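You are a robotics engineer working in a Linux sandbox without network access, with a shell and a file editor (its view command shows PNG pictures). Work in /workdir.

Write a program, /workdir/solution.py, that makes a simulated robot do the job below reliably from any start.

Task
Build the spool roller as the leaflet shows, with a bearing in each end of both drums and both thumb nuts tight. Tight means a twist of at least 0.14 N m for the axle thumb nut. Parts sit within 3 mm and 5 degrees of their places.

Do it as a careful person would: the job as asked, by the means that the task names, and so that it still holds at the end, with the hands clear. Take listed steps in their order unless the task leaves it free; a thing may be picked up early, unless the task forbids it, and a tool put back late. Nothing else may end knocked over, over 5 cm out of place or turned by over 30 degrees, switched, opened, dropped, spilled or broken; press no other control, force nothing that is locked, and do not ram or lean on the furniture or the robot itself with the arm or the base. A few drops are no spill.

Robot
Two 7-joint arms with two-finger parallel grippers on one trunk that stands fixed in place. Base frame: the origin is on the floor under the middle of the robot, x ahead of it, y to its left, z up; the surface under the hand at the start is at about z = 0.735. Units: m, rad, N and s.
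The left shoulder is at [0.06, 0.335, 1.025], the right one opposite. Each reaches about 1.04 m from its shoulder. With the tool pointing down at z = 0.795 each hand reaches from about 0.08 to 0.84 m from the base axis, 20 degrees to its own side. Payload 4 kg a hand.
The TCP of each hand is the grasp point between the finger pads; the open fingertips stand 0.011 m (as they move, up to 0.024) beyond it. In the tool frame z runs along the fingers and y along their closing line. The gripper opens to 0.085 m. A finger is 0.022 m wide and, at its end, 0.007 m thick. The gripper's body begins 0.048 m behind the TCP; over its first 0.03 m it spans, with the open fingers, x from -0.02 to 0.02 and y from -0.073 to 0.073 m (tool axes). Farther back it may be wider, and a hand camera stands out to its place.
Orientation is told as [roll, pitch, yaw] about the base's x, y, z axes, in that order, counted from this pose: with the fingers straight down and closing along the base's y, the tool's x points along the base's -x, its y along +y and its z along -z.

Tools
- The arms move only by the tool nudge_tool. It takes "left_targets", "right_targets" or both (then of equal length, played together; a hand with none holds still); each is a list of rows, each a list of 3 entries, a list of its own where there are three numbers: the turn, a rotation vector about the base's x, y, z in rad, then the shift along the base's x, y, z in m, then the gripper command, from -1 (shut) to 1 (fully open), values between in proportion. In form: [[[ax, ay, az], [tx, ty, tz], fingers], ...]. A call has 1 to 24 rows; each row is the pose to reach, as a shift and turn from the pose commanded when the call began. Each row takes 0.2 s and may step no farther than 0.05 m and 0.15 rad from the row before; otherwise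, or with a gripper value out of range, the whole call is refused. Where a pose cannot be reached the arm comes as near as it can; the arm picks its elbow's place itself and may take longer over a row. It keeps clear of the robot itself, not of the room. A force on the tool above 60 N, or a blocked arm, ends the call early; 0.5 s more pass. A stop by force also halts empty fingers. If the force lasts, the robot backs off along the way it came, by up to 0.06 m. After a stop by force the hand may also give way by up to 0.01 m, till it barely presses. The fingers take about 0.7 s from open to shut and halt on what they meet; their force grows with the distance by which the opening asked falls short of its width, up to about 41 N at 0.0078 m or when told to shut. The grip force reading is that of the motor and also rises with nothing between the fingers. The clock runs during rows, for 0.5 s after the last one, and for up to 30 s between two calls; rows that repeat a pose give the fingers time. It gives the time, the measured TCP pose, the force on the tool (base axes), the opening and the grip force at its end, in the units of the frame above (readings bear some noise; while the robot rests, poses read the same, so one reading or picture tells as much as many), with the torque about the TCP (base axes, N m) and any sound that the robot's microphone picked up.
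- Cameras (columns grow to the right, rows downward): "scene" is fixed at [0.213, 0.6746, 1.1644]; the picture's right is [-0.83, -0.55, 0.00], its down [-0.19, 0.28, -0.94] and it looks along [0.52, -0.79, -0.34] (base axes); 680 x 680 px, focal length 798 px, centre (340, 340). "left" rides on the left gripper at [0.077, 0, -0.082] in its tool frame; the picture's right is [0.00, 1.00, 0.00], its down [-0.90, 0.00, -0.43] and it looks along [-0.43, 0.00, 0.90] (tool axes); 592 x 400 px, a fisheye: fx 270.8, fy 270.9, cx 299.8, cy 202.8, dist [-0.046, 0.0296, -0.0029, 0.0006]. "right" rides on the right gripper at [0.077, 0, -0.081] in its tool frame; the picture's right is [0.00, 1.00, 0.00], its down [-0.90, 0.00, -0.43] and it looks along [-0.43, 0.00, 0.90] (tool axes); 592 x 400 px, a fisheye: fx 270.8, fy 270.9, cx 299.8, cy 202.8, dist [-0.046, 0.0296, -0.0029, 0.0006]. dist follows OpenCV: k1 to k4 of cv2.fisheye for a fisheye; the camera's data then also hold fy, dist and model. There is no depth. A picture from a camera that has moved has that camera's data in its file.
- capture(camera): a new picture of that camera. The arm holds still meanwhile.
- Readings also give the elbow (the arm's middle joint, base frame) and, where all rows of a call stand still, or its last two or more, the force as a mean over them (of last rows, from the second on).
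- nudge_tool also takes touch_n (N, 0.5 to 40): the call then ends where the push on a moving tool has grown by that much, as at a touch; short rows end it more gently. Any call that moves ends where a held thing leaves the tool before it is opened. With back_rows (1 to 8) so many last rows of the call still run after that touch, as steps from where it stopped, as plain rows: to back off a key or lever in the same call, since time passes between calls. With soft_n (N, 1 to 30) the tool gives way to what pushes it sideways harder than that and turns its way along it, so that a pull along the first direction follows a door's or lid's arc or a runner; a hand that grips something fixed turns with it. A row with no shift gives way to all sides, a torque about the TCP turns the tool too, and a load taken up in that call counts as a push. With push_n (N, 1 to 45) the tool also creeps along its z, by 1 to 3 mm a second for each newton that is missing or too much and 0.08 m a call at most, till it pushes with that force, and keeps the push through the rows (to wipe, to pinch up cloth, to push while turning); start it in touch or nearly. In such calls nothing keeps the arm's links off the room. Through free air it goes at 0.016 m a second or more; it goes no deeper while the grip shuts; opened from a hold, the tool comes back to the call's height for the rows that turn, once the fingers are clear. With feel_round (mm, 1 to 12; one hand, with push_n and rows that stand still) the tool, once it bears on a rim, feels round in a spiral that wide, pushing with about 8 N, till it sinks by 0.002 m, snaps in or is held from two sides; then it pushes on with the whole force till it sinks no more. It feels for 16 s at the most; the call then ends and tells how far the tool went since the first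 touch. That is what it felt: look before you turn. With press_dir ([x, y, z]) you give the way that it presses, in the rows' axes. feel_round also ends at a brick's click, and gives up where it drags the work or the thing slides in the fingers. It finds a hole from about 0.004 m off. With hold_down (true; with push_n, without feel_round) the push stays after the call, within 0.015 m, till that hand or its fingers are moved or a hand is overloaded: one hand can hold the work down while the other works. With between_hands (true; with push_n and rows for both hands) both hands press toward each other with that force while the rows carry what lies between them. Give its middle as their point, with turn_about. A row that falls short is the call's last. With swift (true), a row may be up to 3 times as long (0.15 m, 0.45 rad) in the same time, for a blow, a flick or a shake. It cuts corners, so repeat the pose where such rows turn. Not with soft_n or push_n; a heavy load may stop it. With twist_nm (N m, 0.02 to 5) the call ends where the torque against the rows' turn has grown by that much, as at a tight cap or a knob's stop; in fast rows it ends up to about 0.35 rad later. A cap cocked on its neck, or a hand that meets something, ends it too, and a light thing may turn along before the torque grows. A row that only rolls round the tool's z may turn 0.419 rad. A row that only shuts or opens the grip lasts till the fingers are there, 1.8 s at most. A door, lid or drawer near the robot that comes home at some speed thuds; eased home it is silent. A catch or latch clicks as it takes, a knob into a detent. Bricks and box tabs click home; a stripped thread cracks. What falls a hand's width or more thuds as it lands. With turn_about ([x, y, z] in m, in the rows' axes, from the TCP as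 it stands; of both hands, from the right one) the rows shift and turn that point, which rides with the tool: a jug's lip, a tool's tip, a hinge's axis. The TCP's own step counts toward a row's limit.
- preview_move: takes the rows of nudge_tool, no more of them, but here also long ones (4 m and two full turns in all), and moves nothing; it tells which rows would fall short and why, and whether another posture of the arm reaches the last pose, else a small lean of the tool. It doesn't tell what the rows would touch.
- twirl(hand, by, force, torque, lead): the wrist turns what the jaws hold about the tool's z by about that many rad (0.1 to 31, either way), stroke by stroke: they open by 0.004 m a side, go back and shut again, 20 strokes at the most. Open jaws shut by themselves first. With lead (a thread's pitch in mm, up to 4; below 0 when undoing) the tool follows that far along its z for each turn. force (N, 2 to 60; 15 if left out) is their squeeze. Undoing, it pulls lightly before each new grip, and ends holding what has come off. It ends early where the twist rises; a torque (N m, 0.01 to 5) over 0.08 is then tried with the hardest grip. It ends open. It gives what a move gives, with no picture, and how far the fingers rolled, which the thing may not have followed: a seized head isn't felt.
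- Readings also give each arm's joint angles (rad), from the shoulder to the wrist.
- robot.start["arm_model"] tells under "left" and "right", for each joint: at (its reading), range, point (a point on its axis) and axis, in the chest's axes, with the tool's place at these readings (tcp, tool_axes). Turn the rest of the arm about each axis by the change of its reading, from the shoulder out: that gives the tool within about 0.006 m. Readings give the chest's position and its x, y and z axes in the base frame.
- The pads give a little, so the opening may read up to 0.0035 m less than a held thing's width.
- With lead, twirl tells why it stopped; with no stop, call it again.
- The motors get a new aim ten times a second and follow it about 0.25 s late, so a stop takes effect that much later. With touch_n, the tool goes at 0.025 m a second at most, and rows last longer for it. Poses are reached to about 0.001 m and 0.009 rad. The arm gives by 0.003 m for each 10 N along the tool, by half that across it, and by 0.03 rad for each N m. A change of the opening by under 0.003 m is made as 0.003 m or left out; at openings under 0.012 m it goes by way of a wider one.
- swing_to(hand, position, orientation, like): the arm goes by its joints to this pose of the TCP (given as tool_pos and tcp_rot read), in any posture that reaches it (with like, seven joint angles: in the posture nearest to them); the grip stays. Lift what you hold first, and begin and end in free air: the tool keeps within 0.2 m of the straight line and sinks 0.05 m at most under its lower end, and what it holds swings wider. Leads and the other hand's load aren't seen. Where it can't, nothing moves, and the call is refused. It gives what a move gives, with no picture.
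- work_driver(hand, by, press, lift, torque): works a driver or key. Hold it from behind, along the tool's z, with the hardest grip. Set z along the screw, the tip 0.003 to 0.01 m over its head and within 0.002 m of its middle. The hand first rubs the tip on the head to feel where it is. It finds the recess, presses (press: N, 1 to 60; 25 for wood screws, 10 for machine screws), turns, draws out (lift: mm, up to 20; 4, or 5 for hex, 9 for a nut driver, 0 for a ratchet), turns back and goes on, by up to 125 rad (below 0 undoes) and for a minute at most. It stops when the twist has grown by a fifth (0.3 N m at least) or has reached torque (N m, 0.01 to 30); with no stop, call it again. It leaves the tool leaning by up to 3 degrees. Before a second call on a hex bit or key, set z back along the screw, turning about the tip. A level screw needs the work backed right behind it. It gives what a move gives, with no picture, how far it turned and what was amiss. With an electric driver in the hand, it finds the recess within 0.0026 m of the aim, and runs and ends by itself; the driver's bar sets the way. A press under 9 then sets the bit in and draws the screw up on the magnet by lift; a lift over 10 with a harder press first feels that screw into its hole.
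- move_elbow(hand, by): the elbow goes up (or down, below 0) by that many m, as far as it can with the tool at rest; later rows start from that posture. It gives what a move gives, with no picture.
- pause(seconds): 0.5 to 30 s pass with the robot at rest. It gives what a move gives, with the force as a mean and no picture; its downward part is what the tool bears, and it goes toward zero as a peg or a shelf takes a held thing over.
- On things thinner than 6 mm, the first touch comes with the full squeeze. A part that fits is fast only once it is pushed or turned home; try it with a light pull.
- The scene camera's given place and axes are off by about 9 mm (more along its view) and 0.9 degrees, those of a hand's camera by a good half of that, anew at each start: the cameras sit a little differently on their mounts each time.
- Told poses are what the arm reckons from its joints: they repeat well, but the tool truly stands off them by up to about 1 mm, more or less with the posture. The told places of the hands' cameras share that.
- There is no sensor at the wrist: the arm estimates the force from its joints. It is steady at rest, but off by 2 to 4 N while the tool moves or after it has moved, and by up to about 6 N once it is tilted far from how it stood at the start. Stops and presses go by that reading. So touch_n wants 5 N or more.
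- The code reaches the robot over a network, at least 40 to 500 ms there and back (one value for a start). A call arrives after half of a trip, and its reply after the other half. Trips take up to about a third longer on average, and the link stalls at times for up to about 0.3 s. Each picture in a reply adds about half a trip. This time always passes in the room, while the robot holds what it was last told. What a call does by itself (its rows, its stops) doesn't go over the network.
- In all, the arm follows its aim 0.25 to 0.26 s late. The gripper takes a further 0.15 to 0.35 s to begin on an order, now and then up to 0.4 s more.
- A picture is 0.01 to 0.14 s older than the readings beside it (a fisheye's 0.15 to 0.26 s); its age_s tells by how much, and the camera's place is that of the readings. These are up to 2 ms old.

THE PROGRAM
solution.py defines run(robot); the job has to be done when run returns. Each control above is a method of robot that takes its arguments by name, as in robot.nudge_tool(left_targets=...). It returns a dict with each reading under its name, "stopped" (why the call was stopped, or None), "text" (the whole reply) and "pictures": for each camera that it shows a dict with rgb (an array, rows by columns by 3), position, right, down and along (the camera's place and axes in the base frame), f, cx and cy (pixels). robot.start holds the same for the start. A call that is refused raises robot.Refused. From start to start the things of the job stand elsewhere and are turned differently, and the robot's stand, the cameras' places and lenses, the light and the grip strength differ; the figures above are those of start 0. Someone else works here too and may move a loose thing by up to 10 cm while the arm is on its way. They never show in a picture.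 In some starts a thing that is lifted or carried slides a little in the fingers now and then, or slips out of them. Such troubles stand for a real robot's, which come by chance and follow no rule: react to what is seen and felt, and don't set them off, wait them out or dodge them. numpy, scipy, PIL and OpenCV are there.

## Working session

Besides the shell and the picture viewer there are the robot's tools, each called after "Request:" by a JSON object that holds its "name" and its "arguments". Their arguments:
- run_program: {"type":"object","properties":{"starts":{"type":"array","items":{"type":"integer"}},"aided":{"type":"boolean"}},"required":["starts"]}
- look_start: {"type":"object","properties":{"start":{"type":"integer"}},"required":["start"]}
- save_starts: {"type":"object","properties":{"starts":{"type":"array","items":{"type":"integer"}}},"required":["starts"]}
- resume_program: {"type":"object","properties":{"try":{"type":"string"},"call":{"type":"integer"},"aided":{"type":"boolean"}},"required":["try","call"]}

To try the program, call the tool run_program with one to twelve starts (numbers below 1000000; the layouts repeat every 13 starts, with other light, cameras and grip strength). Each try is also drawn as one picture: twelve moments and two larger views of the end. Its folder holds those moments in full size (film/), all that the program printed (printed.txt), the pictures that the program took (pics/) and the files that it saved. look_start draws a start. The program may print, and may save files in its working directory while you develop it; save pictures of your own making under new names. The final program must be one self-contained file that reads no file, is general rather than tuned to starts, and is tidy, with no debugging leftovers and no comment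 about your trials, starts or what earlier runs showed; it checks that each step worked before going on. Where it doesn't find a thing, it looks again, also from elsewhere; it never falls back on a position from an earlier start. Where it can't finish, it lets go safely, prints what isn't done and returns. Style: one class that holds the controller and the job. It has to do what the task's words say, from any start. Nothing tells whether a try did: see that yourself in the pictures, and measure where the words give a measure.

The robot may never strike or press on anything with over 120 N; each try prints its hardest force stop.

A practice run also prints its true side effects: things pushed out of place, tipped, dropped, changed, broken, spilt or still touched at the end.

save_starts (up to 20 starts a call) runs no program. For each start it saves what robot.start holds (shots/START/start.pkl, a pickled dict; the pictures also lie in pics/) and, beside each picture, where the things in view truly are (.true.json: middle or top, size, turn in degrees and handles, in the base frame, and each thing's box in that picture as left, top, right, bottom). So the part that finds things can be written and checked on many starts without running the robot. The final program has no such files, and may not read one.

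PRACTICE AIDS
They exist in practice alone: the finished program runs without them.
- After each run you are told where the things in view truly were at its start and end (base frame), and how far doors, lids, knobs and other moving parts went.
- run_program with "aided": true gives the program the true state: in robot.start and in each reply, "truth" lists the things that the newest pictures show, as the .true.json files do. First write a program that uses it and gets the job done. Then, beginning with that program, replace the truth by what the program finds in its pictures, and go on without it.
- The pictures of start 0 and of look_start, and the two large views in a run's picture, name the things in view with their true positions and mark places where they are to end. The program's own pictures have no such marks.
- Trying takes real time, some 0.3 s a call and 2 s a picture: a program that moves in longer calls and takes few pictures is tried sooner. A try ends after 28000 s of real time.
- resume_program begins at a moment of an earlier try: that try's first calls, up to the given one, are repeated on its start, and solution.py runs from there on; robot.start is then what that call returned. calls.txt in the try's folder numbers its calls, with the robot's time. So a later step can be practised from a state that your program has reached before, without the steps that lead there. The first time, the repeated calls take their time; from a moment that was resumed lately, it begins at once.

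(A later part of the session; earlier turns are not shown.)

```bash
cd /workdir; cat -n src/c_finding.py; cat -n src/d_planning.py
```

```text
     1	
     2	
     3	# ---------------------------------------------------------------- finding things
     4	
     5	def top_grid(cell, reach):
     6	    """Points at the board's height, in rows along x, as far as the arms work."""
     7	    axes = np.arange(0.65 - reach, 0.65 + reach, cell), np.arange(-1.5 * reach, 1.5 * reach, cell), BOARD
     8	    return np.stack(np.meshgrid(*axes, indexing="ij"), -1)[:, :, 0]
     9	
    10	
    11	def unhidden(view, points, solids):
    12	    eye = view.pose[:3, 3]
    13	    depths = ray_depths(eye, unit(points - eye), solids).min(1, initial=np.inf)
    14	    return in_picture(view, project(view, points)) & (depths > np.linalg.norm(points - eye, axis=1))
    15	
    16	
    17	def find_board(views):
    18	    """The board's pose, with its y toward the leaflet, from where the table's wood shows round it."""
    19	    cell = 10 * MM
    20	    grid = top_grid(cell, 0.5)
    21	    seen, wood = np.zeros((2,) + grid.shape[:2], np.float32)
    22	    for view in views:
    23	        shown = unhidden(view, grid.reshape(-1, 3), view.hands).reshape(seen.shape)
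    24	        rgb = sample(view, project(view, grid))
    25	        seen += shown
    26	        wood += shown & (standout(rgb, GREY) < -0.25) & (standout(rgb, ORANGE) < 0.55)
    27	    bare = np.where(wood > 0, -2, np.minimum(seen, 1)).astype(np.float32)
    28	    wood /= np.maximum(seen, 1)
    29	    offsets = np.stack(np.meshgrid(*[np.arange(-42, 43) * cell] * 2, indexing="ij"), -1)
    30	    trials = []
    31	    for angle in np.radians(np.arange(0, 180, 2)):
    32	        axes = turn(angle * UP)
    33	        beyond = (np.abs(offsets @ axes[:2, :2]) - [0.3, 0.15]).max(-1)
    34	        inside, band = (beyond < 0).astype(np.float32), (np.abs(beyond - 0.02) < 0.02).astype(np.float32)
    35	        score = sum(cv2.filter2D(field, -1, mask / mask.sum(), borderType=cv2.BORDER_CONSTANT)
    36	                    for field, mask in ((bare, inside), (wood, band)))
    37	        trials.append((score.max(), frame(grid.reshape(-1, 3)[score.argmax()], axes)))
    38	    score, pose = max(trials, key=lambda trial: trial[0])
    39	    local = apply(np.linalg.inv(pose), grid)
    40	    strips = [(np.abs(local[..., 0]) < 0.17) & (np.abs(local[..., 1] - side * 0.24) < 0.06) for side in (1, -1)]
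    41	    near, far = (wood[strip & (seen > 0)].sum() / ((seen[strip] > 0).sum() + 20) for strip in strips)
    42	    board = new_thing("board", pose if near < far else pose @ frame(rotation=turn(np.pi * UP)))
    43	    board.match = score
    44	    return board
    45	
    46	
    47	def floor_under(board, points):
    48	    return np.where((np.abs(apply(np.linalg.inv(board.pose), points)[..., :2]) < [0.3, 0.15]).all(-1), BOARD, TABLE)
    49	
    50	
    51	def support_under(board, point, solids):
    52	    return max(float(floor_under(board, point)), point[2] - ray_depths(point, -UP[None], solids).min(initial=1))
    53	
    54	
    55	def colour_strength(rgb, colour):
    56	    """How strongly a top view shows the colour: from 1 on it counts."""
    57	    red, green, blue = np.moveaxis(rgb / (rgb.mean(2, keepdims=True) + 10), 2, 0)
    58	    if colour == BLACK:
    59	        disc = cv2.getStructuringElement(cv2.MORPH_ELLIPSE, (25, 25))
    60	        return cv2.GaussianBlur(cv2.morphologyEx(np.log(rgb.max(2) + 10), cv2.MORPH_BLACKHAT, disc), (0, 0), 3.5) / 0.28
    61	    return np.clip({ORANGE: (red - green) / 0.5, BLUE: (2 * blue - red - green) / 0.9,
    62	                    RED: np.minimum(red - green, 2 * (red + 4 * blue - 5 * green)) / 0.2}[colour], 0, 2)
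    63	
    64	
    65	def patches(views, colour, board, blockers):
    66	    """The middle and lengthwise heading of each patch of the colour that the views agree on."""
    67	    level, least, most = {ORANGE: (10, 100, 2500), BLUE: (30, 80, 2500), RED: (10, 8, 200), BLACK: (8, 1, 9)}[colour]
    68	    grid = top_grid(2 * MM, 0.4)
    69	    grid[..., 2] = cv2.blur(floor_under(board, grid), (9, 9)) + level * MM
    70	    blockers = np.vstack([blockers, placed(LEAFLET, board.pose)])
    71	    total, seen = np.zeros((2,) + grid.shape[:2])
    72	    for view in views:
    73	        coarse = grid[1::3, 1::3]
    74	        shown = np.linalg.norm(coarse - view.pose[:3, 3], axis=2) < 0.42
    75	        shown[shown] = unhidden(view, coarse[shown], np.vstack([view.hands, blockers]))
    76	        shown = cv2.erode(cv2.resize(shown.astype(np.float32), grid.shape[1::-1]), np.ones((3, 3)))
    77	        weight = shown / np.linalg.norm(grid - view.pose[:3, 3], axis=2) ** 2
    78	        total += weight * colour_strength(cv2.GaussianBlur(sample(view, project(view, grid)), (0, 0), 0.6), colour)
    79	        seen += weight
    80	    strength = total / (seen + 1)
    81	    if colour == BLACK:
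    82	        strength *= strength >= cv2.dilate(strength, np.ones((9, 9)))
    83	    count, labels = cv2.connectedComponents(cv2.morphologyEx(np.uint8(strength > 0.8), cv2.MORPH_CLOSE, np.ones((5, 5))))
    84	    for label in range(1, count):
    85	        points, weights = grid[labels == label], np.maximum(strength[labels == label], 0) ** 3
    86	        if least <= len(points) <= most:
    87	            middle = weights @ points / weights.sum()
    88	            yield middle, heading(np.linalg.eigh((points - middle).T @ (points - middle))[1][:, -1])
    89	
    90	
    91	def lumps(views, colour, centre, solids):
    92	    """The middle and long axis of the largest lumps of the colour in the space above the centre, besides the solids."""
    93	    across = np.arange(-0.12, 0.12, 3 * MM)
    94	    grid = centre + np.stack(np.meshgrid(across, across, np.arange(-9, 112, 3) * MM), -1).transpose(2, 0, 1, 3)
    95	    coloured = np.array([[colour_strength(sample(view, project(view, level)), colour) > 0.7 for level in grid]
    96	                         for view in views])
    97	    kept = coloured.sum(0) > 1
    98	    points, votes, alike = grid[kept], 0, solids[np.isin(solids[:, 7], (colour, PLAIN))]
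    99	    for view, shows in zip(views, coloured[:, kept]):
   100	        eye = view.pose[:3, 3]
   101	        explained = np.isfinite(ray_depths(eye, unit(points - eye), alike)).any(1)
   102	        votes += unhidden(view, points, np.vstack([solids, view.hands])) * np.where(shows, ~explained, -len(views))
   103	    kept[kept] = (votes > 1) & (distances(points, solids).min(1, initial=1) > 2 * MM)
   104	    labels = ndimage.label(ndimage.binary_dilation(kept, iterations=3))[0][kept]
   105	    for label in np.argsort(-np.bincount(labels))[:min(3, labels.max(initial=0))]:
   106	        points = grid[kept][labels == label]
   107	        middle = points.mean(0)
   108	        yield middle, np.linalg.eigh((points - middle).T @ (points - middle))[1][:, -1]
   109	
   110	
   111	def resting_ways(part, length):
   112	    """How a part may lie: its rotation, the height of its middle above the floor, and its leeway."""
   113	    flat = (part.height + part.stand) / 2
   114	    if part.colour == ORANGE:
   115	        return [(leaning(length + flip, 0), flat, LEVEL) for flip in (0, 180)]
   116	    if part.kind == "drum":
   117	        return [(np.eye(3), flat, LEVEL), (leaning(length, 90), part.radius, LEVEL)]
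   118	    level = [(leaning(0, tilt), flat, LEVEL) for tilt in ((0, 180) if part.kind == "nut" else (0,))]
   119	    return level + [(leaning(azimuth, tilt), part.radius, FREE) for azimuth in range(0, 360, 30) for tilt in (30, 55, 92)]
   120	
   121	
   122	def resting_guesses(part, point, length, view, board, obstacles):
   123	    """Poses, with their leeways, in which the part would rest and show at the point in the view."""
   124	    sight, guesses = unit(point - view.pose[:3, 3])[None], []
   125	    floors = {round(support_under(board, point + 5 * MM * UP + offset, obstacles), 3)
   126	              for offset in [0, *circle(15 * MM + part.height / 2, 8)[0]]}
   127	    for (rotation, height, leeway), floor in product(resting_ways(part, length), floors):
   128	        offsets = np.outer((-20, 20), rotation[:, 0]) if part.colour == ORANGE else circle(7, 5 * (leeway is LEVEL))[0]
   129	        guesses += [(frame(on_level(view, sight, floor + height)[0] + offset * MM, rotation), leeway)
   130	                    for offset in [0, *offsets]]
   131	    return guesses
   132	
   133	
   134	def odd_guesses(part, middle, axis):
   135	    """Poses, with their leeways, in which the part would fill a lump."""
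   136	    ways = [(rotation, leeway) for rotation, _, leeway in resting_ways(part, heading(axis))]
   137	    along = leaning(heading(axis), np.degrees(np.arccos(axis[2])))
   138	    if part.colour == ORANGE:
   139	        ways += [(along @ leaning(roll, -90) @ leaning(flip, 0), FREE)
   140	                 for roll, flip in product(range(-90, 91, 30), (0, 180))]
   141	    if part.kind == "drum":
   142	        ways.append((along, FREE))
   143	    shifts = (-20, 0, 20) if part.colour in (ORANGE, BLUE) else (0,)
   144	    return [(frame(middle + shift * MM * axis, rotation), leeway) for (rotation, leeway), shift in product(ways, shifts)]
   145	
   146	
   147	def evidence(thing):
   148	    return thing.matched.sum() - 0.5 * thing.expected.sum()
   149	
   150	
   151	def all_solids(things):
   152	    return np.vstack([NO_SOLIDS] + [placed(thing.solids, thing.pose) for thing in things if thing.pose is not None])
   153	
   154	
   155	def clearance(thing, solids):
   156	    balls = as_balls(placed(thing.solids, thing.pose))
   157	    return (distances(balls[:, :3], solids) - balls[:, 3:]).min()
   158	
   159	
   160	def is_level(pose):
   161	    return abs(pose[2, 2]) > np.cos(np.radians(14))
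   162	
   163	
   164	def best_views(point, views, obstacles):
   165	    def remoteness(view):
   166	        shown = unhidden(view, point + MM * circle(14, 8)[0], np.vstack([view.hands, obstacles])).mean()
   167	        return np.linalg.norm(point - view.pose[:3, 3]) + 1 - shown
   168	
   169	    return sorted(views, key=remoteness)[:4]
   170	
   171	
   172	def identify(part, guesses, views, obstacles, at_first=1):
   173	    """The part, lying in the way that explains the views best; the guesses are sifted in the first of them."""
   174	    pixel = np.linalg.norm(guesses[0][0][:3, 3] - views[0].pose[:3, 3]) / views[0].picture["f"]
   175	    reach = max(4, round((12 if part.colour == ORANGE else 6) * MM / pixel))
   176	    trials = [copy_of(part, pose=pose, leeway=leeway) for pose, leeway in guesses]
   177	    for trial in trials:
   178	        fit([trial], views[:at_first], obstacles, (reach, reach // 2, 3, 2))
   179	    trials = sorted(trials, key=evidence)
   180	    trials = [trial for leeway in (LEVEL, FREE) for trial in [t for t in trials if t.leeway is leeway][-4:]]
   181	    for trial in trials:
   182	        fit([trial], views[::-1], obstacles, (6, 3, 2, 2))
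   183	    return max(trials, key=lambda trial: evidence(trial) - 0.2 * trial.expected.sum() * (trial.leeway is FREE and is_level(trial.pose)))
   184	
   185	
   186	def rest_gap(thing, board, obstacles):
   187	    """How far the thing lies under the nearest height at which it can rest."""
   188	    rest = support_under(board, thing.pose[:3, 3], obstacles) - thing.pose[2, 3]
   189	    rest += thing.height / 2 if is_level(thing.pose) else thing.radius
   190	    return min(rest, rest + thing.stand, key=abs)
   191	
   192	
   193	def settle(thing, board, obstacles, tolerance=20 * MM):
   194	    """Puts a level thing at the nearest height at which it can rest; far from any, it leans, with one side lower."""
   195	    if thing.leeway is LEVEL:
   196	        gap = rest_gap(thing, board, obstacles)
   197	        thing.pose, thing.leeway = shifted(thing.pose, (gap if abs(gap) < tolerance else -2 * MM) * UP), RESTING
   198	
   199	
   200	def convincing(thing, obstacles):
   201	    """The views show enough of the thing, also of any axles and what is on them, and it isn't inside another."""
   202	    expected, matched = (counts[:, [STEEL, RED, BLUE]].sum() for counts in (thing.expected, thing.matched))
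   203	    return (thing.match > 0.5 and evidence(thing) > 5 and (expected < 15 or matched > 0.3 * expected)
   204	            and distances(thing.pose[None, :3, 3], obstacles).min(initial=1) > 2 * MM)
   205	
   206	
   207	def seen_twice(thing):
   208	    return (thing.matched.sum(1) > 8).sum() > 1
   209	
   210	
   211	def find_things(part, views, board, known):
   212	    """Things like the part that the views show, besides those known; the clearest first."""
   213	    found = []
   214	    for point, length in patches(views, part.colour, board, all_solids(known)):
   215	        obstacles = all_solids(known + found)
   216	        if distances(point[None], obstacles).min(initial=1) > 6 * MM:
   217	            best = best_views(point, views, obstacles)
   218	            thing = identify(part, resting_guesses(part, point, length, best[0], board, obstacles), best, obstacles)
   219	            if convincing(thing, obstacles):
   220	                found.append(thing)
   221	    return sorted(found, key=evidence, reverse=True)
   222	
   223	
   224	def camera_correction(views, board):
   225	    """How the camera truly sits on its mount, from views of the same parts from several sides."""
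   226	    for seed in views:
   227	        things = []
   228	        for kind in ("axle cheek", "loose cheek", "drum", "bearing"):
   229	            things += [thing for thing in find_things(new_thing(kind), [seed], board, things) if thing.leeway is LEVEL]
   230	        if not any(thing.colour == ORANGE for thing in things):
   231	            continue
   232	        ordered = sorted(views, key=lambda view: np.linalg.norm(twist_between(seed.pose, view.pose)[3:]))
   233	        correction = np.eye(4)
   234	        for count in range(2, len(views) + 3):
   235	            if count > len(views):
   236	                for thing in things:
   237	                    settle(thing, board, NO_SOLIDS)
   238	            corrected = [copy_of(view, pose=view.pose @ correction) for view in ordered[:count]]
   239	            correction = correction @ fit(things, corrected, NO_SOLIDS, (14, 8, 4, 2) if count <= len(views) else (3, 2),
   240	                                          MOUNTING)
   241	        if max(thing.match for thing in things if thing.colour == ORANGE) > 0.7:
   242	            return correction
   243	    return None
     1	
     2	
     3	# ---------------------------------------------------------------- reach, room and grips
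     4	
     5	SHOULDER = {hand: np.array([0.06, 0.335 * SIDE[hand], 1.025]) for hand in HANDS}
     6	UPPER_ARM, FOREARM, WRIST = 0.421, 0.314, 0.3095
     7	REACH, FULL_REACH = 0.727, 0.731  # Shoulder to wrist: plans keep a margin for a part that ends up held askew.
     8	CARRY_HEIGHT = BOARD + 114 * MM
     9	AZIMUTHS = range(0, 360, 15)
    10	PARKED = {hand: frame((0.6, 0.41 * SIDE[hand], 0.89), pointing(-10 * SIDE[hand], 15)) for hand in HANDS}
    11	AT_EASE = {hand: frame((0.58, 0.18 * SIDE[hand], 0.92), pointing(-20 * SIDE[hand], 0)) for hand in HANDS}
    12	ALOFT = {hand: np.array([0.47, 0.3 * SIDE[hand], 1.15]) for hand in HANDS}
    13	FROM_TOP = frame(rotation=pointing(180, -40)) @ frame((0, 0, -30 * MM))
    14	EASY_JOINTS = [0.0, 0.3, 0.0, 1.4, 0.0, 1.4, 0.0]
    15	PITCH, STROKE_STEP, TIGHT = 1.25 * MM, 10, 0.155
    16	
    17	# The line along which the pads touch a part (its middle and half its length), the part's width there,
    18	# and how far beyond the TCP that line is best held, all in mm.
    19	HOLDS = {"bearing": ((0, 0, 0), 3, 22, 19), "loose cheek": ((0, -1.85, 0), 3.2, 22.3, 19),
    20	         "nut": ((0, 0, 2.25), 4.5, 24.4, 19), "drum": ((0, 0, 35.5), 1.5, 36, 10), "lying drum": ((0, 0, 0), 9, 30, 18.5)}
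    21	
    22	# For parts that lie awkwardly: a rough hold takes a small part as a lump, whichever way it lies.
    23	ROUGH_HOLDS = [((x, 0, 0), 2, 26, 17) for x in (0, 6, -6)]
    24	SPARE_HOLDS = {"bearing": ROUGH_HOLDS, "nut": ROUGH_HOLDS, "drum": [],
    25	               "loose cheek": [((x, -1.85, 0), 3.2, 22.3, 19) for x in (12, -12)]
    26	               + [((x, -4, 0), 3.2, 38, 19) for x in (AXLE_X, -AXLE_X)]}
    27	
    28	# Tilts of the hand and what each costs: the best ones let its camera see both the part and the axle.
    29	FITTING_TILTS = {"bearing": {37: 0, 25: 0.5, 15: 0.8, 0: 1}, "drum": {20: 0, 10: 0.5, 30: 0.7, 0: 1},
    30	                 "loose cheek": {45: 0, 30: 0.5, 15: 1, 0: 1.3}}
    31	TURNING_TILTS = {tilt: (tilt / 60) ** 2 for tilt in range(-40, 61, 10)}
    32	
    33	
    34	def azimuth_of(hand, pose):
    35	    """Where the hand's camera side faces, counted so that the wrist can turn from any value to any other."""
    36	    middle = -25 * SIDE[hand]
    37	    return middle + wrapped(heading(pose[:3, 1]) + 90 - middle)
    38	
    39	
    40	def arm_joints(hand, pose):
    41	    """The elbow, when it is as high as it can be, and the wrist."""
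    42	    wrist = pose[:3, 3] - WRIST * pose[:3, 2]
    43	    span, way = np.linalg.norm(wrist - SHOULDER[hand]), unit(wrist - SHOULDER[hand])
    44	    along = (span ** 2 + UPPER_ARM ** 2 - FOREARM ** 2) / (2 * span)
    45	    return SHOULDER[hand] + along * way + max(UPPER_ARM ** 2 - along ** 2, 0) ** 0.5 * unit(UP - way * way[2]), wrist
    46	
    47	
    48	def strain(hand, pose, reach=REACH):
    49	    """How awkward the pose is for the arm; infinite if it is out of reach."""
    50	    elbow, wrist = arm_joints(hand, pose)
    51	    span = np.linalg.norm(wrist - SHOULDER[hand])
    52	    facing = heading(wrist - SHOULDER[hand])
    53	    swing, bend = azimuth_of(hand, pose) - facing, unit(wrist - elbow) @ pose[:3, 2]
    54	    if not 0.35 < span < reach or SIDE[hand] * facing < -55 or abs(swing) > 156 or bend < -0.35:
    55	        return np.inf
    56	    stretch, crossing = max(span - 0.66, 0.45 - span, 0), max(0.05 - SIDE[hand] * wrist[1], 0)
    57	    return (swing / 90) ** 2 + (stretch / 0.05) ** 2 + (crossing / 0.1) ** 2
    58	
    59	
    60	@lru_cache(maxsize=None)
    61	def hand_balls(opening):
    62	    """The hand as balls in the tool frame, with the corners of its fingertips."""
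    63	    corners = product((-11 * MM, 11 * MM), np.outer((-1, 1), (opening / 2, opening / 2 + 7.5 * MM)).ravel())
    64	    return np.vstack([as_balls(hand_solids(opening))] + [(x, y, fingertip(opening), 0) for x, y in corners])
    65	
    66	
    67	def gaps(hand, pose, balls, solids):
    68	    """How near the balls that ride with the tool, and the arm, come to each solid."""
    69	    elbow, wrist = arm_joints(hand, pose)
    70	    arm = np.c_[np.vstack([np.linspace(SHOULDER[hand], elbow, 7), np.linspace(elbow, wrist, 6)]), np.full(13, 0.055)]
    71	    balls = np.vstack([np.c_[apply(pose, balls[:, :3]), balls[:, 3]], arm])
    72	    return (distances(balls[:, :3], solids) - balls[:, 3:]).min(0)
    73	
    74	
    75	def raised(pose, balls, way=UP):
    76	    """The pose drawn back until everything that rides with the tool is above the tallest part."""
    77	    lowest = (apply(pose, balls[:, :3])[:, 2] - balls[:, 3]).min()
    78	    return shifted(pose, way * max(CARRY_HEIGHT - lowest, 0) / way[2])
    79	
    80	
    81	def drawn_in(hand, pose):
    82	    """The pose, a little higher and so near the shoulder that the hand can turn without stretching the arm."""
    83	    away = (arm_joints(hand, pose)[1] - SHOULDER[hand]) * (1, 1, 0)
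    84	    return shifted(pose, 0.03 * UP - unit(away) * max(np.linalg.norm(away) - 0.58, 0))
    85	
    86	
    87	def sweep(hand, start, end):
    88	    """Small steps from start to end that turn the way round which the wrist can."""
    89	    swing = np.radians(azimuth_of(hand, end) - azimuth_of(hand, start)) * np.r_[0, 0, 0, UP]
    90	    twist = twist_between(start, nudged(end, -swing))
    91	    count = 1 + int(max(np.linalg.norm(twist[:3]) / 0.04, np.linalg.norm(np.abs(twist[3:]) + np.abs(swing[3:])) / 0.135))
    92	    return [nudged(nudged(start, twist * share), swing * share) for share in np.linspace(0, 1, count + 1)[1:]]
    93	
    94	
    95	def route(hand, start, end, balls, solids):
    96	    """The lowest way from start to end that is in reach and keeps clear, or None."""
    97	    least = min(12 * MM, *(gaps(hand, pose, balls, solids).min() - 2 * MM for pose in (start, end)))
    98	    level = min(raised(pose, balls)[2, 3] for pose in (start, end))
    99	    for height in level + np.array([0, 0.015, 0.035, 0.07, 0.12, 0.18, 0.25]):
   100	        corners = [raised(shifted(pose, max(height - pose[2, 3], 0) * UP), balls) for pose in (start, end)]
   101	        legs = [sweep(hand, a, b) for a, b in zip([start] + corners, corners + [end]) if not np.allclose(a, b)]
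   102	        poses = sum(legs, [])
   103	        if all(np.linalg.norm(arm_joints(hand, pose)[1] - SHOULDER[hand]) < FULL_REACH
   104	               and gaps(hand, pose, balls, solids).min() > least for pose in poses):
   105	            return poses
   106	    return None
   107	
   108	
   109	def cheapest(hand, poses, balls, solids, dislike=None, load=(), straight=False, reach=REACH):
   110	    """The cost of the best of the poses, and that pose.  The first two solids are the table and the board.
   111	
   112	    The hand comes from above, or straight along its fingers, and has to reach that far with its load.
   113	    """
   114	    best, costs = (np.inf, None), [strain(hand, pose, reach) + (dislike(pose) if dislike else 0) for pose in poses]
   115	    for index in np.argsort(costs):
   116	        pose, cost = poses[index], costs[index]
   117	        if cost >= best[0]:
   118	            break
   119	        above = raised(pose, np.vstack([balls, *load]), -pose[:3, 2] if straight else UP)
   120	        if np.isfinite(strain(hand, above, reach)):
   121	            way = twist_between(pose, above)
   122	            room = np.min([gaps(hand, nudged(pose, way * share), balls, solids) for share in (0, 0.15, 0.5, 1)], 0)
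   123	            cost += 2 * (np.clip(1 - room[2:] / (12 * MM), 0, 1) ** 2).sum()
   124	            if room.min() > 0.5 * MM and cost < best[0]:
   125	                best = cost, pose
   126	    return best
   127	
   128	
   129	def hold_of(part):
   130	    return HOLDS["lying drum" if part.kind == "drum" and not is_level(part.pose) else part.kind]
   131	
   132	
   133	def design_grip(hold, rotation, rests):
   134	    """The cost and the pose, in the part's frame, of the fullest grip with these tool axes.
   135	
   136	    The fingertips stay off the floor at each rest: a pose of the part and the floor's height there.
   137	    """
   138	    middle, half, width, depth = (np.multiply(value, MM) for value in hold)
   139	    tip = fingertip(width)
   140	    spots = np.array(list(product(np.arange(-8, 8.1, 0.5), [0], np.arange(6, 27, 0.5)))) * MM
   141	    line = spots[:, None] + np.linspace(-half, half, 21)[:, None] * rotation[2]
   142	    bare = 1 - ((np.abs(line[..., 0]) < 10.5 * MM) & (line[..., 2] < tip - 0.3 * MM)).mean(1)
   143	    cost = (3 * bare) ** 2 + ((spots - depth * UP) ** 2).sum(1) / (12 * MM) ** 2
   144	    for pose, floor in rests:
   145	        corners = np.array(list(product((-11 * MM, 11 * MM), np.multiply((-1, 1), width / 2 + 16 * MM), [tip]))) - spots[:, None]
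   146	        cost[apply(pose, middle)[2] + (corners @ (pose[2, :3] @ rotation)).min(1) < floor + 1.2 * MM] = np.inf
   147	    cost[bare > 0.65] = np.inf
   148	    return cost.min(), frame(middle - rotation @ spots[cost.argmin()], rotation)
   149	
   150	
   151	def spun(position, lean=0, azimuths=AZIMUTHS):
   152	    return [frame(position, leaning(azimuth, lean)) for azimuth in azimuths]
   153	
   154	
   155	def same_poses(part):
   156	    """The poses that a part's roundness makes equal to its own, each with its y about level."""
   157	    if part.colour == ORANGE:
   158	        return [part.pose]
   159	    axis = part.pose[:3, 2] * (-1 if part.kind != "nut" and part.pose[2, 2] < 0 else 1)
   160	    if is_level(part.pose):
   161	        return spun(part.pose[:3, 3], 0 if axis[2] > 0 else 180)
   162	    rotation = leaning(heading(axis), np.degrees(np.arccos(axis[2])))
   163	    return [frame(part.pose[:3, 3], rotation @ turn(np.radians(roll) * UP)) for roll in (0, 7, -7, 14, -14, 21, -21)]
   164	
   165	
   166	def fingertips_at(point, opening, azimuths=AZIMUTHS):
   167	    """Poses of the tool with the lowest edge of its fingertips at the point."""
   168	    return [frame(point, pointing(azimuth, tilt)) @ frame((11 * MM * (tilt > 0), 0, -fingertip(opening)))
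   169	            for azimuth, tilt in product(azimuths, (0, 15, 30, 40))]
   170	
   171	
   172	def pushes(part):
   173	    """Ways to push a part along: where the fingertips meet it, their shift, and where the part should end."""
   174	    balls, long = as_balls(placed(part.solids, part.pose)), part.colour == ORANGE
   175	    levers = (0, AXLE_X, -AXLE_X) if long else (0,)
   176	    for lever, angle, length in product(levers, range(0, 360, 90 if long else 45), (25 * MM, 50 * MM)):
   177	        arm, way = lever * MM * part.pose[:3, 0], leaning(heading(part.pose[:3, 0]) + angle, 0)[:, 0]
   178	        offsets = balls[:, :3] - part.pose[:3, 3] - arm
   179	        lane = np.abs(np.cross(offsets, way)[:, 2]) < 12 * MM + balls[:, 3]
   180	        start = part.pose[:3, 3] + arm - way * (balls[:, 3] - offsets @ way)[lane].max()
   181	        swing = np.cross(unit(arm), unit(2 * arm + length * way))[2] * UP
   182	        yield start, (length + 10 * MM) * way, nudged(part.pose, np.r_[arm + length * way - turn(swing) @ arm, swing])
```

```bash
cd /workdir; cat -n src/e_builder.py | sed -n 1,420p
```

```text
     1	
     2	
     3	# ---------------------------------------------------------------- the controller and the job
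     4	
     5	class RollerBuilder:
     6	    """A failed attempt at anything raises RuntimeError; the step is then made safe and tried again."""
     7	
     8	    def __init__(self, robot):
     9	        self.robot, self.reading, self.cameras = robot, robot.start, robot.start["pictures"]
    10	        self.aim = {hand: self.tool(hand) for hand in HANDS}
    11	        self.opening = {hand: 0.085 for hand in HANDS}
    12	        self.mount = {hand: np.linalg.inv(self.tool(hand)) @ camera_pose(self.cameras[hand]) for hand in HANDS}
    13	        self.held = {hand: None for hand in HANDS}
    14	        self.steadying, self.failed = None, []
    15	        self.board, self.stands, self.bad_spots = new_thing("board"), NO_SOLIDS, NO_SOLIDS
    16	        self.base, self.workplace = new_thing("axle cheek"), np.eye(4)
    17	        self.seats = [SimpleNamespace(name=name if len(places) == 1 else f"{name} {number}", kind=kind,
    18	                                      place=np.array([x, 0, z]) * MM, part=None, tight=False, done=False)
    19	                      for name, kind, places, z in STEPS for number, x in enumerate(places, 1)]
    20	        self.parts = [new_thing(kind) for kind in MODELS for seat in self.seats if seat.kind == kind]
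    21	
    22	    # ------------------------------------------------------------ the arms
    23	
    24	    def tool(self, hand):
    25	        rotation = Rotation.from_euler("xyz", self.reading[hand + "_tcp_rot"]).as_matrix()
    26	        return frame(self.reading[hand + "_tool_pos"], rotation @ np.diag([-1.0, 1.0, -1.0]))
    27	
    28	    def width(self, hand):
    29	        return self.reading[hand + "_grip_width"]
    30	
    31	    def note(self, reading):
    32	        """Takes a reading in, and with it where the held parts are, if they are still held."""
    33	        self.reading = reading
    34	        for hand, part in self.held.items():
    35	            if part is not None:
    36	                part.pose = self.tool(hand) @ np.linalg.inv(part.grip)
    37	                if self.width(hand) < 5 * MM:
    38	                    self.held[hand] = None
    39	                    self.forget(part)
    40	                    raise RuntimeError(f"the {part.kind} slipped out of the {hand} hand")
    41	
    42	    def follow(self, hand, poses, turning=0.14, **stops):
    43	        """Moves through the poses; False if the robot stopped on the way."""
    44	        rows = []
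    45	        for start, end in zip([self.aim[hand]] + poses, poses):
    46	            twist = twist_between(start, end)
    47	            count = 1 + int(max(np.linalg.norm(twist[:3]) / 0.042, np.linalg.norm(twist[3:]) / turning))
    48	            rows += [nudged(start, twist * (k + 1) / count) for k in range(count)]
    49	        fingers = float(np.clip(self.opening[hand] / 0.0425 - 1, -1, 1))
    50	        for first in range(0, len(rows), 24):
    51	            twists = [twist_between(self.aim[hand], row) for row in rows[first:first + 24]]
    52	            targets = [[twist[3:].tolist(), twist[:3].tolist(), fingers] for twist in twists]
    53	            self.reading = self.robot.nudge_tool(**{hand + "_targets": targets}, **stops)
    54	            aim = nudged(self.aim[hand], twists[-1])
    55	            stopped = self.reading["stopped"] or not near(aim, self.tool(hand), 15 * MM, 0.08)
    56	            self.aim.update({side: self.tool(side) for side in HANDS} if stopped else {hand: aim})
    57	            self.note(self.reading)
    58	            if stopped:
    59	                return False
    60	        return True
    61	
    62	    def feel(self, hand, pose, force):
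    63	        """Moves gently toward the pose; False if it meets something, which it takes two touches to tell."""
    64	        for _ in range(5):
    65	            before = self.tool(hand)
    66	            if self.follow(hand, [pose], touch_n=force) or near(pose, self.tool(hand), 2.5 * MM):
    67	                return True
    68	            if near(before, self.tool(hand), 3 * MM):
    69	                break
    70	        return False
    71	
    72	    def set_fingers(self, hand, opening):
    73	        self.opening[hand] = opening
    74	        self.follow(hand, [self.aim[hand]])
    75	
    76	    def grasp(self, hand, width, what, slack=7.5 * MM):
    77	        self.set_fingers(hand, 0)
    78	        if not width - slack < self.width(hand) < width + 2.5 * MM:
    79	            raise RuntimeError(f"the {hand} hand didn't get hold of the {what}")
    80	
    81	    def release(self, hand):
    82	        self.held[hand] = None
    83	        self.set_fingers(hand, max(self.width(hand), 0.02) + 12 * MM)
    84	
    85	    def load_balls(self, part, grip):
    86	        return as_balls(placed(part.solids, np.linalg.inv(grip)))
    87	
    88	    def body(self, hand):
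    89	        """The hand and what it holds, as balls in the tool frame."""
    90	        part, balls = self.held[hand], hand_balls(round(self.opening[hand] or self.width(hand), 3))
    91	        return balls if part is None else np.vstack([balls, self.load_balls(part, part.grip)])
    92	
    93	    def hand_in_place(self, hand):
    94	        return placed(hand_solids(self.width(hand)), self.tool(hand))
    95	
    96	    def things(self, *excluded):
    97	        return [thing for thing in [self.base] + self.parts
    98	                if thing.pose is not None and not any(thing is other for other in excluded)]
    99	
   100	    def loose_parts(self):
   101	        return self.things(self.base, *self.held.values(), *[seat.part for seat in self.seats])
   102	
   103	    def obstacles(self, *excluded):
   104	        """The table, the board and all that stands on them."""
   105	        return np.vstack([TABLE_TOP, placed(np.vstack([self.board.solids, LEAFLET]), self.board.pose), self.stands,
   106	                          all_solids(self.things(*excluded, *self.held.values()))])
   107	
   108	    def way(self, hand, pose):
   109	        """The direct way if that is clear and in reach, and else one through poses in which the arm is at ease."""
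   110	        solids, balls = np.vstack([self.obstacles(), self.hand_in_place(OTHER[hand])]), self.body(hand)
   111	        nearer = [drawn_in(hand, raised(end, balls)) for end in (self.aim[hand], pose)]
   112	        for stops in ([], [AT_EASE[hand]], [PARKED[hand]], nearer, [nearer[0], AT_EASE[hand], nearer[1]]):
   113	            legs = [route(hand, a, b, balls, solids) for a, b in zip([self.aim[hand]] + stops, stops + [pose])]
   114	            if None not in legs:
   115	                return sum(legs, [])
   116	        raise RuntimeError(f"the {hand} hand finds no clear way")
   117	
   118	    def unwind(self, hand):
   119	        """High above everything, takes the arm back into an easy posture."""
   120	        axes = self.aim[hand][:3, :3]
   121	        self.follow(hand, self.way(hand, frame(ALOFT[hand] + WRIST * (UP + axes[:, 2]), axes)))
   122	        if self.reading["stopped"] or self.aim[hand][2, 3] < ALOFT[hand][2] - 0.05:
   123	            raise RuntimeError(f"the {hand} hand can't get up to unwind its wrist")
   124	        self.reading = self.robot.swing_to(hand=hand, position=ALOFT[hand].tolist(), orientation=[0.0, 0.0, np.pi],
   125	                                           like=EASY_JOINTS)
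   126	        self.aim[hand] = self.tool(hand)
   127	        self.note(self.reading)
   128	
   129	    def go(self, hand, pose):
   130	        """A wrist that has turned over on the way runs into its limits; it is then unwound."""
   131	        arrived = self.follow(hand, self.way(hand, pose))
   132	        roll, bend, spin = self.reading[hand + "_joint angles"][4:]
   133	        if not self.reading["stopped"] and (not arrived or abs(roll) > 2.3 or bend < 0 and abs(spin) > 2.6):
   134	            self.unwind(hand)
   135	            arrived = self.follow(hand, self.way(hand, pose))
   136	        if not arrived:
   137	            raise RuntimeError(f"the {hand} hand was stopped on its way")
   138	
   139	    def travel(self, hand, pose):
   140	        """Brings the hand to a pose in free air, with the other hand out of the way and the elbow up."""
   141	        if self.steadying != OTHER[hand]:
   142	            self.park(OTHER[hand])
   143	        self.go(hand, pose)
   144	        droop = arm_joints(hand, pose)[0][2] - self.reading[hand + "_elbow"][2]
   145	        if droop > 0.06:
   146	            self.note(self.robot.move_elbow(hand=hand, by=float(droop)))
   147	        self.aim[hand] = self.tool(hand)
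   148	
   149	    def park(self, hand):
   150	        pose = raised(PARKED[hand], self.body(hand))
   151	        if not near(pose, self.aim[hand], 10 * MM):
   152	            self.go(hand, pose)
   153	
   154	    def rise(self, hand, way=UP):
   155	        pose = raised(self.aim[hand], self.body(hand), way)
   156	        if pose[2, 3] > self.aim[hand][2, 3] + 2 * MM and not self.feel(hand, pose, 15):
   157	            raise RuntimeError(f"the {hand} hand is held back")
   158	
   159	    def approach(self, hand, pose, what):
   160	        if not self.feel(hand, pose, 8):
   161	            raise RuntimeError(f"the {hand} hand met something on its way to the {what}")
   162	
   163	    # ------------------------------------------------------------ looking
   164	
   165	    def view_of(self, picture, pose):
   166	        return SimpleNamespace(picture=picture, pose=pose, hands=np.vstack([self.hand_in_place(h) for h in HANDS]))
   167	
   168	    def look(self, hand):
   169	        self.note(self.robot.pause(seconds=0.5))
   170	        return self.view_of(self.robot.capture(camera=hand)["pictures"][hand], self.tool(hand) @ self.mount[hand])
   171	
   172	    def watch(self, point, unlike=()):
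   173	        """A slanting look at the point, from another side than the views that it is to be unlike."""
   174	        def dislike(pose):
   175	            view = SimpleNamespace(picture=self.cameras[side], pose=pose @ self.mount[side])
   176	            sight = unit(point - view.pose[:3, 3])
   177	            alike = max((sight @ unit(point - other.pose[:3, 3]) for other in unlike), default=0)
   178	            blockers = np.vstack([placed(hand_solids(self.width(side)), pose), others])
   179	            hidden = 1 - unhidden(view, point + MM * circle(14, 8)[0], blockers).mean()
   180	            effort = twist_between(self.aim[side], pose)
   181	            return (10 * hidden + 40 * max(alike - 0.85, 0) + 20 * max(-sight[2] - 0.8, 0)
   182	                    + 2 * np.linalg.norm(effort[:3]) + 0.5 * np.linalg.norm(effort[3:]))
   183	
   184	        solids, choices = self.obstacles(), []
   185	        others = solids[2:][distances(point[None], solids[2:])[0] > 12 * MM]
   186	        for side in HANDS:
   187	            if side != self.steadying:
   188	                if self.held[side] is None:
   189	                    self.opening[side] = max(self.opening[side], 0.04)
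   190	                poses = [raised(frame(point - turn(np.radians(azimuth) * UP)[:, 0] * ahead, pointing(azimuth, tilt)),
   191	                                self.body(side))
   192	                         for azimuth, (tilt, ahead) in product(AZIMUTHS, ((37, 0.18), (37, 0.12), (10, 0.02)))]
   193	                poses = [shifted(pose, 12 * MM * UP) for pose in poses if np.isfinite(strain(side, pose))]
   194	                choices.append((*cheapest(side, poses, self.body(side), solids, dislike), side))
   195	        cost, pose, side = min(choices, key=lambda choice: choice[0])
   196	        if pose is None:
   197	            raise RuntimeError("no hand can look at that place")
   198	        self.travel(side, pose)
   199	        return self.look(side)
   200	
   201	    def refit(self, thing, view, reaches, **changes):
   202	        trial = copy_of(thing, **changes)
   203	        fit([trial], [view], all_solids(self.things(thing)), reaches)
   204	        return trial
   205	
   206	    def measure(self, thing, view):
   207	        """Brings the thing's pose up to date; if the view doesn't show it about there, it counts as lost."""
   208	        trial = self.refit(thing, view, (10, 5, 3, 2))
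   209	        if trial.match < 0.45 and trial.expected.sum() > 10:
   210	            self.forget(thing)
   211	            raise RuntimeError(f"the {thing.kind} is no longer where it was")
   212	        thing.pose = trial.pose
   213	
   214	    def measure_held(self, hand, view):
   215	        """Finds how the part sits in the fingers: shifted a little across them, or slid down."""
   216	        part, axes = self.held[hand], leaning(azimuth_of(hand, self.aim[hand]), 0)
   217	        turns = (0.3, 1 if part.kind in ("bearing", "nut") else 5, 0.3)
   218	        across, down = (self.refit(part, view, (12, 6, 3, 2), leeway=leeway_of(shift, turns, axes))
   219	                        for shift in ((3, 0.4, 0.05), (0.05, 0.4, 4)))
   220	        best = down if down.pose[2, 3] < part.pose[2, 3] - 1.8 * MM and down.match > 0.95 * across.match else across
   221	        if best.match < 0.35:
   222	            raise RuntimeError(f"the {part.kind} has turned in the fingers")
   223	        part.pose, part.grip = best.pose, np.linalg.inv(best.pose) @ self.tool(hand)
   224	
   225	    def forget(self, thing):
   226	        thing.last_seen, thing.pose = thing.pose[:3, 3], None
   227	
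   228	    def adopt(self, thing, found):
   229	        settle(found, self.board, all_solids(self.things(thing)), (2.2 if thing.kind == "loose cheek" else 20) * MM)
   230	        thing.pose, thing.leeway = found.pose, found.leeway
   231	        lift = thing.pose[2, 3] - BOARD - thing.height / 2
   232	        if thing.stand and abs(lift - thing.stand) < 1 * MM:
   233	            self.stands = np.vstack([self.stands, placed(STANDS[thing.kind], thing.pose)])
   234	
   235	    def examine(self, thing, pose, views=()):
   236	        """Finds out how the thing lies near that pose, once two views show it; False if it isn't there."""
   237	        point, views, others = pose[:3, 3], list(views), all_solids(self.things(thing))
   238	        length = heading(pose[:3, 0] if thing.colour == ORANGE else pose[:3, 2])
   239	        for count in (2, 3, 4):
   240	            while len(views) < count:
   241	                views.append(self.watch(point, unlike=views))
   242	            best = best_views(point, views, others)
   243	            guesses = resting_guesses(thing, point, length, best[0], self.board, others) + [(pose, FREE)]
   244	            found = identify(thing, guesses, best, others)
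   245	            if not convincing(found, others):
   246	                return False
   247	            if seen_twice(found):
   248	                break
   249	        self.adopt(thing, found)
   250	        return True
   251	
   252	    def find_again(self, thing, pose):
   253	        if not self.examine(thing, pose):
   254	            self.forget(thing)
   255	            raise RuntimeError(f"the {thing.kind} isn't where it was left")
   256	
   257	    def search_at(self, thing, spot, count):
   258	        """Looks for a thing at a spot; from several sides, it is also found where it leans or lies on others."""
   259	        views, others = [], all_solids(self.things())
   260	        for _ in range(count):
   261	            views.append(self.watch(spot, unlike=views))
   262	            for found in find_things(thing, views[-1:], self.board, self.things())[:3]:
   263	                if self.examine(thing, found.pose, views[-1:]):
   264	                    return
   265	        for middle, axis in lumps(views, thing.colour, spot, others) if count > 1 else ():
   266	            found = identify(thing, odd_guesses(thing, middle, axis), best_views(middle, views, others), others, count)
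   267	            if convincing(found, others) and seen_twice(found):
   268	                return self.adopt(thing, found)
   269	
   270	    def search_axle(self, seat, part):
   271	        """Looks whether the part is on the seat's axle, and how high; gives its pose there, or None."""
   272	        views, pose = [], None
   273	        for _ in range(2):
   274	            views.append(self.watch(apply(self.base.pose, seat.place + part.height / 2 * UP), views))
   275	            roller = self.refit(self.base, views[-1], (10, 5, 3, 2))
   276	            if roller.match > 0.45:
   277	                self.base.pose = roller.pose
   278	            home = self.base.pose @ frame(seat.place)
   279	            best = max((self.refit(part, views[-1], (4, 2, 2), pose=shifted(home, lift * UP), leeway=ON_AXLE)
   280	                        for lift in np.arange(0, (AXLE_TIP + 12) * MM - seat.place[2], 4 * MM)), key=evidence)
   281	            if best.match > 0.5:
   282	                pose = best.pose
   283	                if self.is_home(seat, pose):
   284	                    break
   285	        return pose
   286	
   287	    def search(self, thing):
   288	        """Looks for a thing on the free axles, where it was last seen, all over the table, and round the roller."""
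   289	        level = next(seat for seat in self.seats if not seat.done).place[2]
   290	        for seat in self.seats:
   291	            if thing.pose is None and seat.part is None and seat.kind == thing.kind and seat.place[2] == level:
   292	                thing.pose = self.search_axle(seat, thing)
   293	                seat.part = None if thing.pose is None else thing
   294	        last_seen = np.r_[getattr(thing, "last_seen", self.board.pose[:3, 3])[:2], BOARD]
   295	        spots = apply(self.board.pose, list(product((-0.4, -0.2, 0, 0.2, 0.4), (0.06, -0.1, -0.28), [0])))
   296	        stops = [(last_seen, 3)] + [(spot, 1) for spot in sorted(spots, key=lambda s: np.linalg.norm(s - last_seen))]
   297	        for spot, count in stops + [(roller.pose[:3, 3], 4) for roller in self.things(*self.parts)]:
   298	            if thing.pose is None and min(np.linalg.norm((spot - SHOULDER[hand])[:2]) for hand in HANDS) < 0.9:
   299	                self.search_at(thing, spot, count)
   300	
   301	    def take_stock(self, seat, afresh):
   302	        """Makes sure of where the roller and the parts for the seat are; afresh, of where everything is."""
   303	        wanted = [part for part in self.parts if afresh or part.kind == seat.kind]
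   304	        if afresh or any(part.pose is None for part in wanted):
   305	            for thing in self.things(*self.parts) + (self.loose_parts() if afresh else []):
   306	                if not self.examine(thing, thing.pose):
   307	                    self.forget(thing)
   308	        for thing in [self.base] + wanted:
   309	            if thing.pose is None:
   310	                self.search(thing)
   311	            if self.base.pose is None:
   312	                raise RuntimeError(f"the {self.base.kind} is not to be seen")
   313	        if not near(self.workplace, self.base.pose, 20 * MM, 0.3):
   314	            self.workplace = self.base.pose
   315	
   316	    def calibrate(self, hand):
   317	        """Turns the hand round above the parts, which tells how its camera sits; gives the views."""
   318	        for shift in (0.0, -0.06, 0.06):
   319	            spot = self.board.pose[:3, 3] + (0, 0.09 * SIDE[hand] + shift, 0.14)
   320	            away = (spot - SHOULDER[hand]) * (1, 1, 0)
   321	            spot -= unit(away) * max(np.linalg.norm(away) - 0.66, 0)
   322	            stops = [frame(spot, pointing(SIDE[hand] * azimuth, 0)) for azimuth in (-165, -125, -55, 15)]
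   323	            stops += [frame(spot + (0.02, SIDE[hand] * y, 0.01), pointing(-20 * SIDE[hand], 37)) for y in (-0.03, 0.11)]
   324	            views = []
   325	            for pose in stops:
   326	                self.travel(hand, pose)
   327	                views.append(self.look(hand))
   328	            correction = camera_correction(views, self.board)
   329	            if correction is not None:
   330	                self.mount[hand] = self.mount[hand] @ correction
   331	                return [copy_of(view, pose=view.pose @ correction) for view in views]
   332	        raise RuntimeError(f"the {hand} camera doesn't make out the parts")
   333	
   334	    def survey(self):
   335	        views = [self.view_of(picture, camera_pose(picture)) for picture in self.cameras.values()]
   336	        self.board = find_board(views)
   337	        views = self.calibrate("left") + self.calibrate("right")
   338	        fit([self.board], views, NO_SOLIDS, (25, 12, 6, 3, 2))
   339	        for kind in ("axle cheek", "loose cheek", "drum", "bearing", "nut"):
   340	            wanted = [thing for thing in [self.base] + self.parts if thing.kind == kind]
   341	            for thing, found in zip(wanted, find_things(wanted[0], views, self.board, self.things())):
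   342	                self.adopt(thing, found)
   343	
   344	    # ------------------------------------------------------------ moving parts
   345	
   346	    def plan_placing(self, hand, part, grip, goals, hold):
   347	        """The cost and the tool's pose for letting the part go at, or as near above as it can, one of the goals."""
   348	        def dislike(pose):
   349	            askew = np.linalg.norm(twist_between(self.workplace @ grip, pose)[3:]) * (part.colour == ORANGE)
   350	            return 2 * askew + np.linalg.norm(twist_between(self.aim[hand], pose)[3:]) * (part is self.held[hand])
   351	
   352	        balls, solids = hand_balls(hold[2] * MM), self.obstacles(part)
   353	        beneath = np.vstack([solids[:2], solids[np.linalg.norm(solids[:, :2] - goals[0][:2, 3], axis=1) < 3 * MM]])
   354	        on_axle = max(BOARD + (AXLE_TIP - 1.5) * MM - goals[0][2, 3] + part.height / 2, 0)
   355	        for lift in np.arange(0, min(on_axle, 25 * MM) + 1e-6, 0.5 * MM):
   356	            if gaps(hand, shifted(goals[0] @ grip, lift * UP), balls, beneath).min() > 1.1 * MM:
   357	                poses = [shifted(goal @ grip, lift * UP) for goal in goals]
   358	                return cheapest(hand, poses, np.vstack([balls, hand_balls((hold[2] + 12) * MM)]), solids, dislike,
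   359	                                [self.load_balls(part, grip)], reach=FULL_REACH if part is self.held[hand] else REACH)
   360	        return np.inf, None
   361	
   362	    def failures(self, pose):
   363	        """What it costs to try a pose again that has not led to a grip."""
   364	        return 4 * sum(near(pose, failed, 15 * MM, 0.3) for failed in self.failed)
   365	
   366	    def plan_move(self, parts, goals, tilts, hands=HANDS, spare_hold=None):
   367	        """The best way to take one of the parts to one of the goal poses, or None."""
   368	        best = SimpleNamespace(cost=np.inf)
   369	        rolls = (0, 3, -3, 6, -6, 10, -10) if parts and parts[0].colour == ORANGE else (0,)
   370	        for part, roll, (tilt, cost), flip in product(parts, rolls, tilts.items(), (1, -1)):
   371	            hold = spare_hold or hold_of(part)
   372	            poses = spun(part.pose[:3, 3]) if hold in ROUGH_HOLDS else same_poses(part)
   373	            lean = tilt_of(poses[0]) if len(poses) > 1 else 0
   374	            last_tilt = tilt + flip * (lean - tilt_of(goals[0]))
   375	            if not -42 < last_tilt < 63 or (flip < 0 and len(poses) > 1 and lean == 0):
   376	                continue
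   377	            rotation = turn([np.radians(roll), 0, 0]) @ pointing(90 - 90 * flip, tilt + flip * lean)
   378	            rests = [(poses[0], support_under(self.board, poses[0][:3, 3], all_solids(self.things(part)))),
   379	                     (goals[0], floor_under(self.board, goals[0][:3, 3]) - 4 * MM)]
   380	            grip_cost, grip = design_grip(hold, rotation, rests)
   381	            cost += grip_cost + ((last_tilt - tilt) / 90) ** 2 + (roll / 5) ** 2
   382	            for hand in hands if cost < best.cost else ():
   383	                balls = np.vstack([hand_balls(hold[2] * MM), hand_balls((hold[2] + 16) * MM)])
   384	                pick_cost, pick = cheapest(hand, [pose @ grip for pose in poses], balls, self.obstacles(part),
   385	                                           lambda pose: self.failures(pose) + (4 * pose[2, 1]) ** 2,
   386	                                           [self.load_balls(part, grip)])
   387	                if cost + pick_cost < best.cost:
   388	                    total = cost + pick_cost + self.plan_placing(hand, part, grip, goals, hold)[0]
   389	                    if total < best.cost:
   390	                        best = SimpleNamespace(cost=total, hand=hand, part=part, grip=grip, pick=pick, hold=hold, goals=goals)
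   391	        return best if np.isfinite(best.cost) else None
   392	
   393	    def pick(self, move):
   394	        hand, part, width = move.hand, move.part, move.hold[2] * MM
   395	        part.pose, part.hold = move.pick @ np.linalg.inv(move.grip), move.hold
   396	        part.leeway = leeway_of((8, 8, 0.05), (0.02, 0.02, 10 if part.colour == ORANGE else 0.02))
   397	        if not is_level(part.pose):
   398	            part.leeway = leeway_of((4, 4, 0.3), (2, 2, 3))
   399	        rough = move.hold in ROUGH_HOLDS
   400	        self.opening[hand] = width + 16 * MM
   401	        self.failed.append(move.pick)
   402	        self.travel(hand, raised(move.pick, self.body(hand)))
   403	        for height in (35 * MM, 0):
   404	            if not rough:
   405	                self.measure(part, self.look(hand))
   406	            pose = part.pose @ move.grip
   407	            self.follow(hand, [shifted(pose, max(self.aim[hand][2, 3] - pose[2, 3], height) * UP)])
   408	            self.approach(hand, shifted(pose, height * UP), part.kind)
   409	        lay = part.pose
   410	        self.forget(part)
   411	        self.grasp(hand, width, part.kind, (21 if rough else 7.5) * MM)
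   412	        self.held[hand], part.pose, part.grip = part, lay, np.linalg.inv(lay) @ self.tool(hand)
   413	        self.failed.clear()
   414	        self.rise(hand)
   415	
   416	    def free_spots(self, part, lean, hands=HANDS):
   417	        """Poses with that lean in which the part can rest in the open, and be taken again by one of the hands."""
   418	        def easy(pose):
   419	            return min(cheapest(hand, [pose @ FROM_TOP], hand_balls(0.04), solids)[0] for hand in HANDS) < 2
   420	
```

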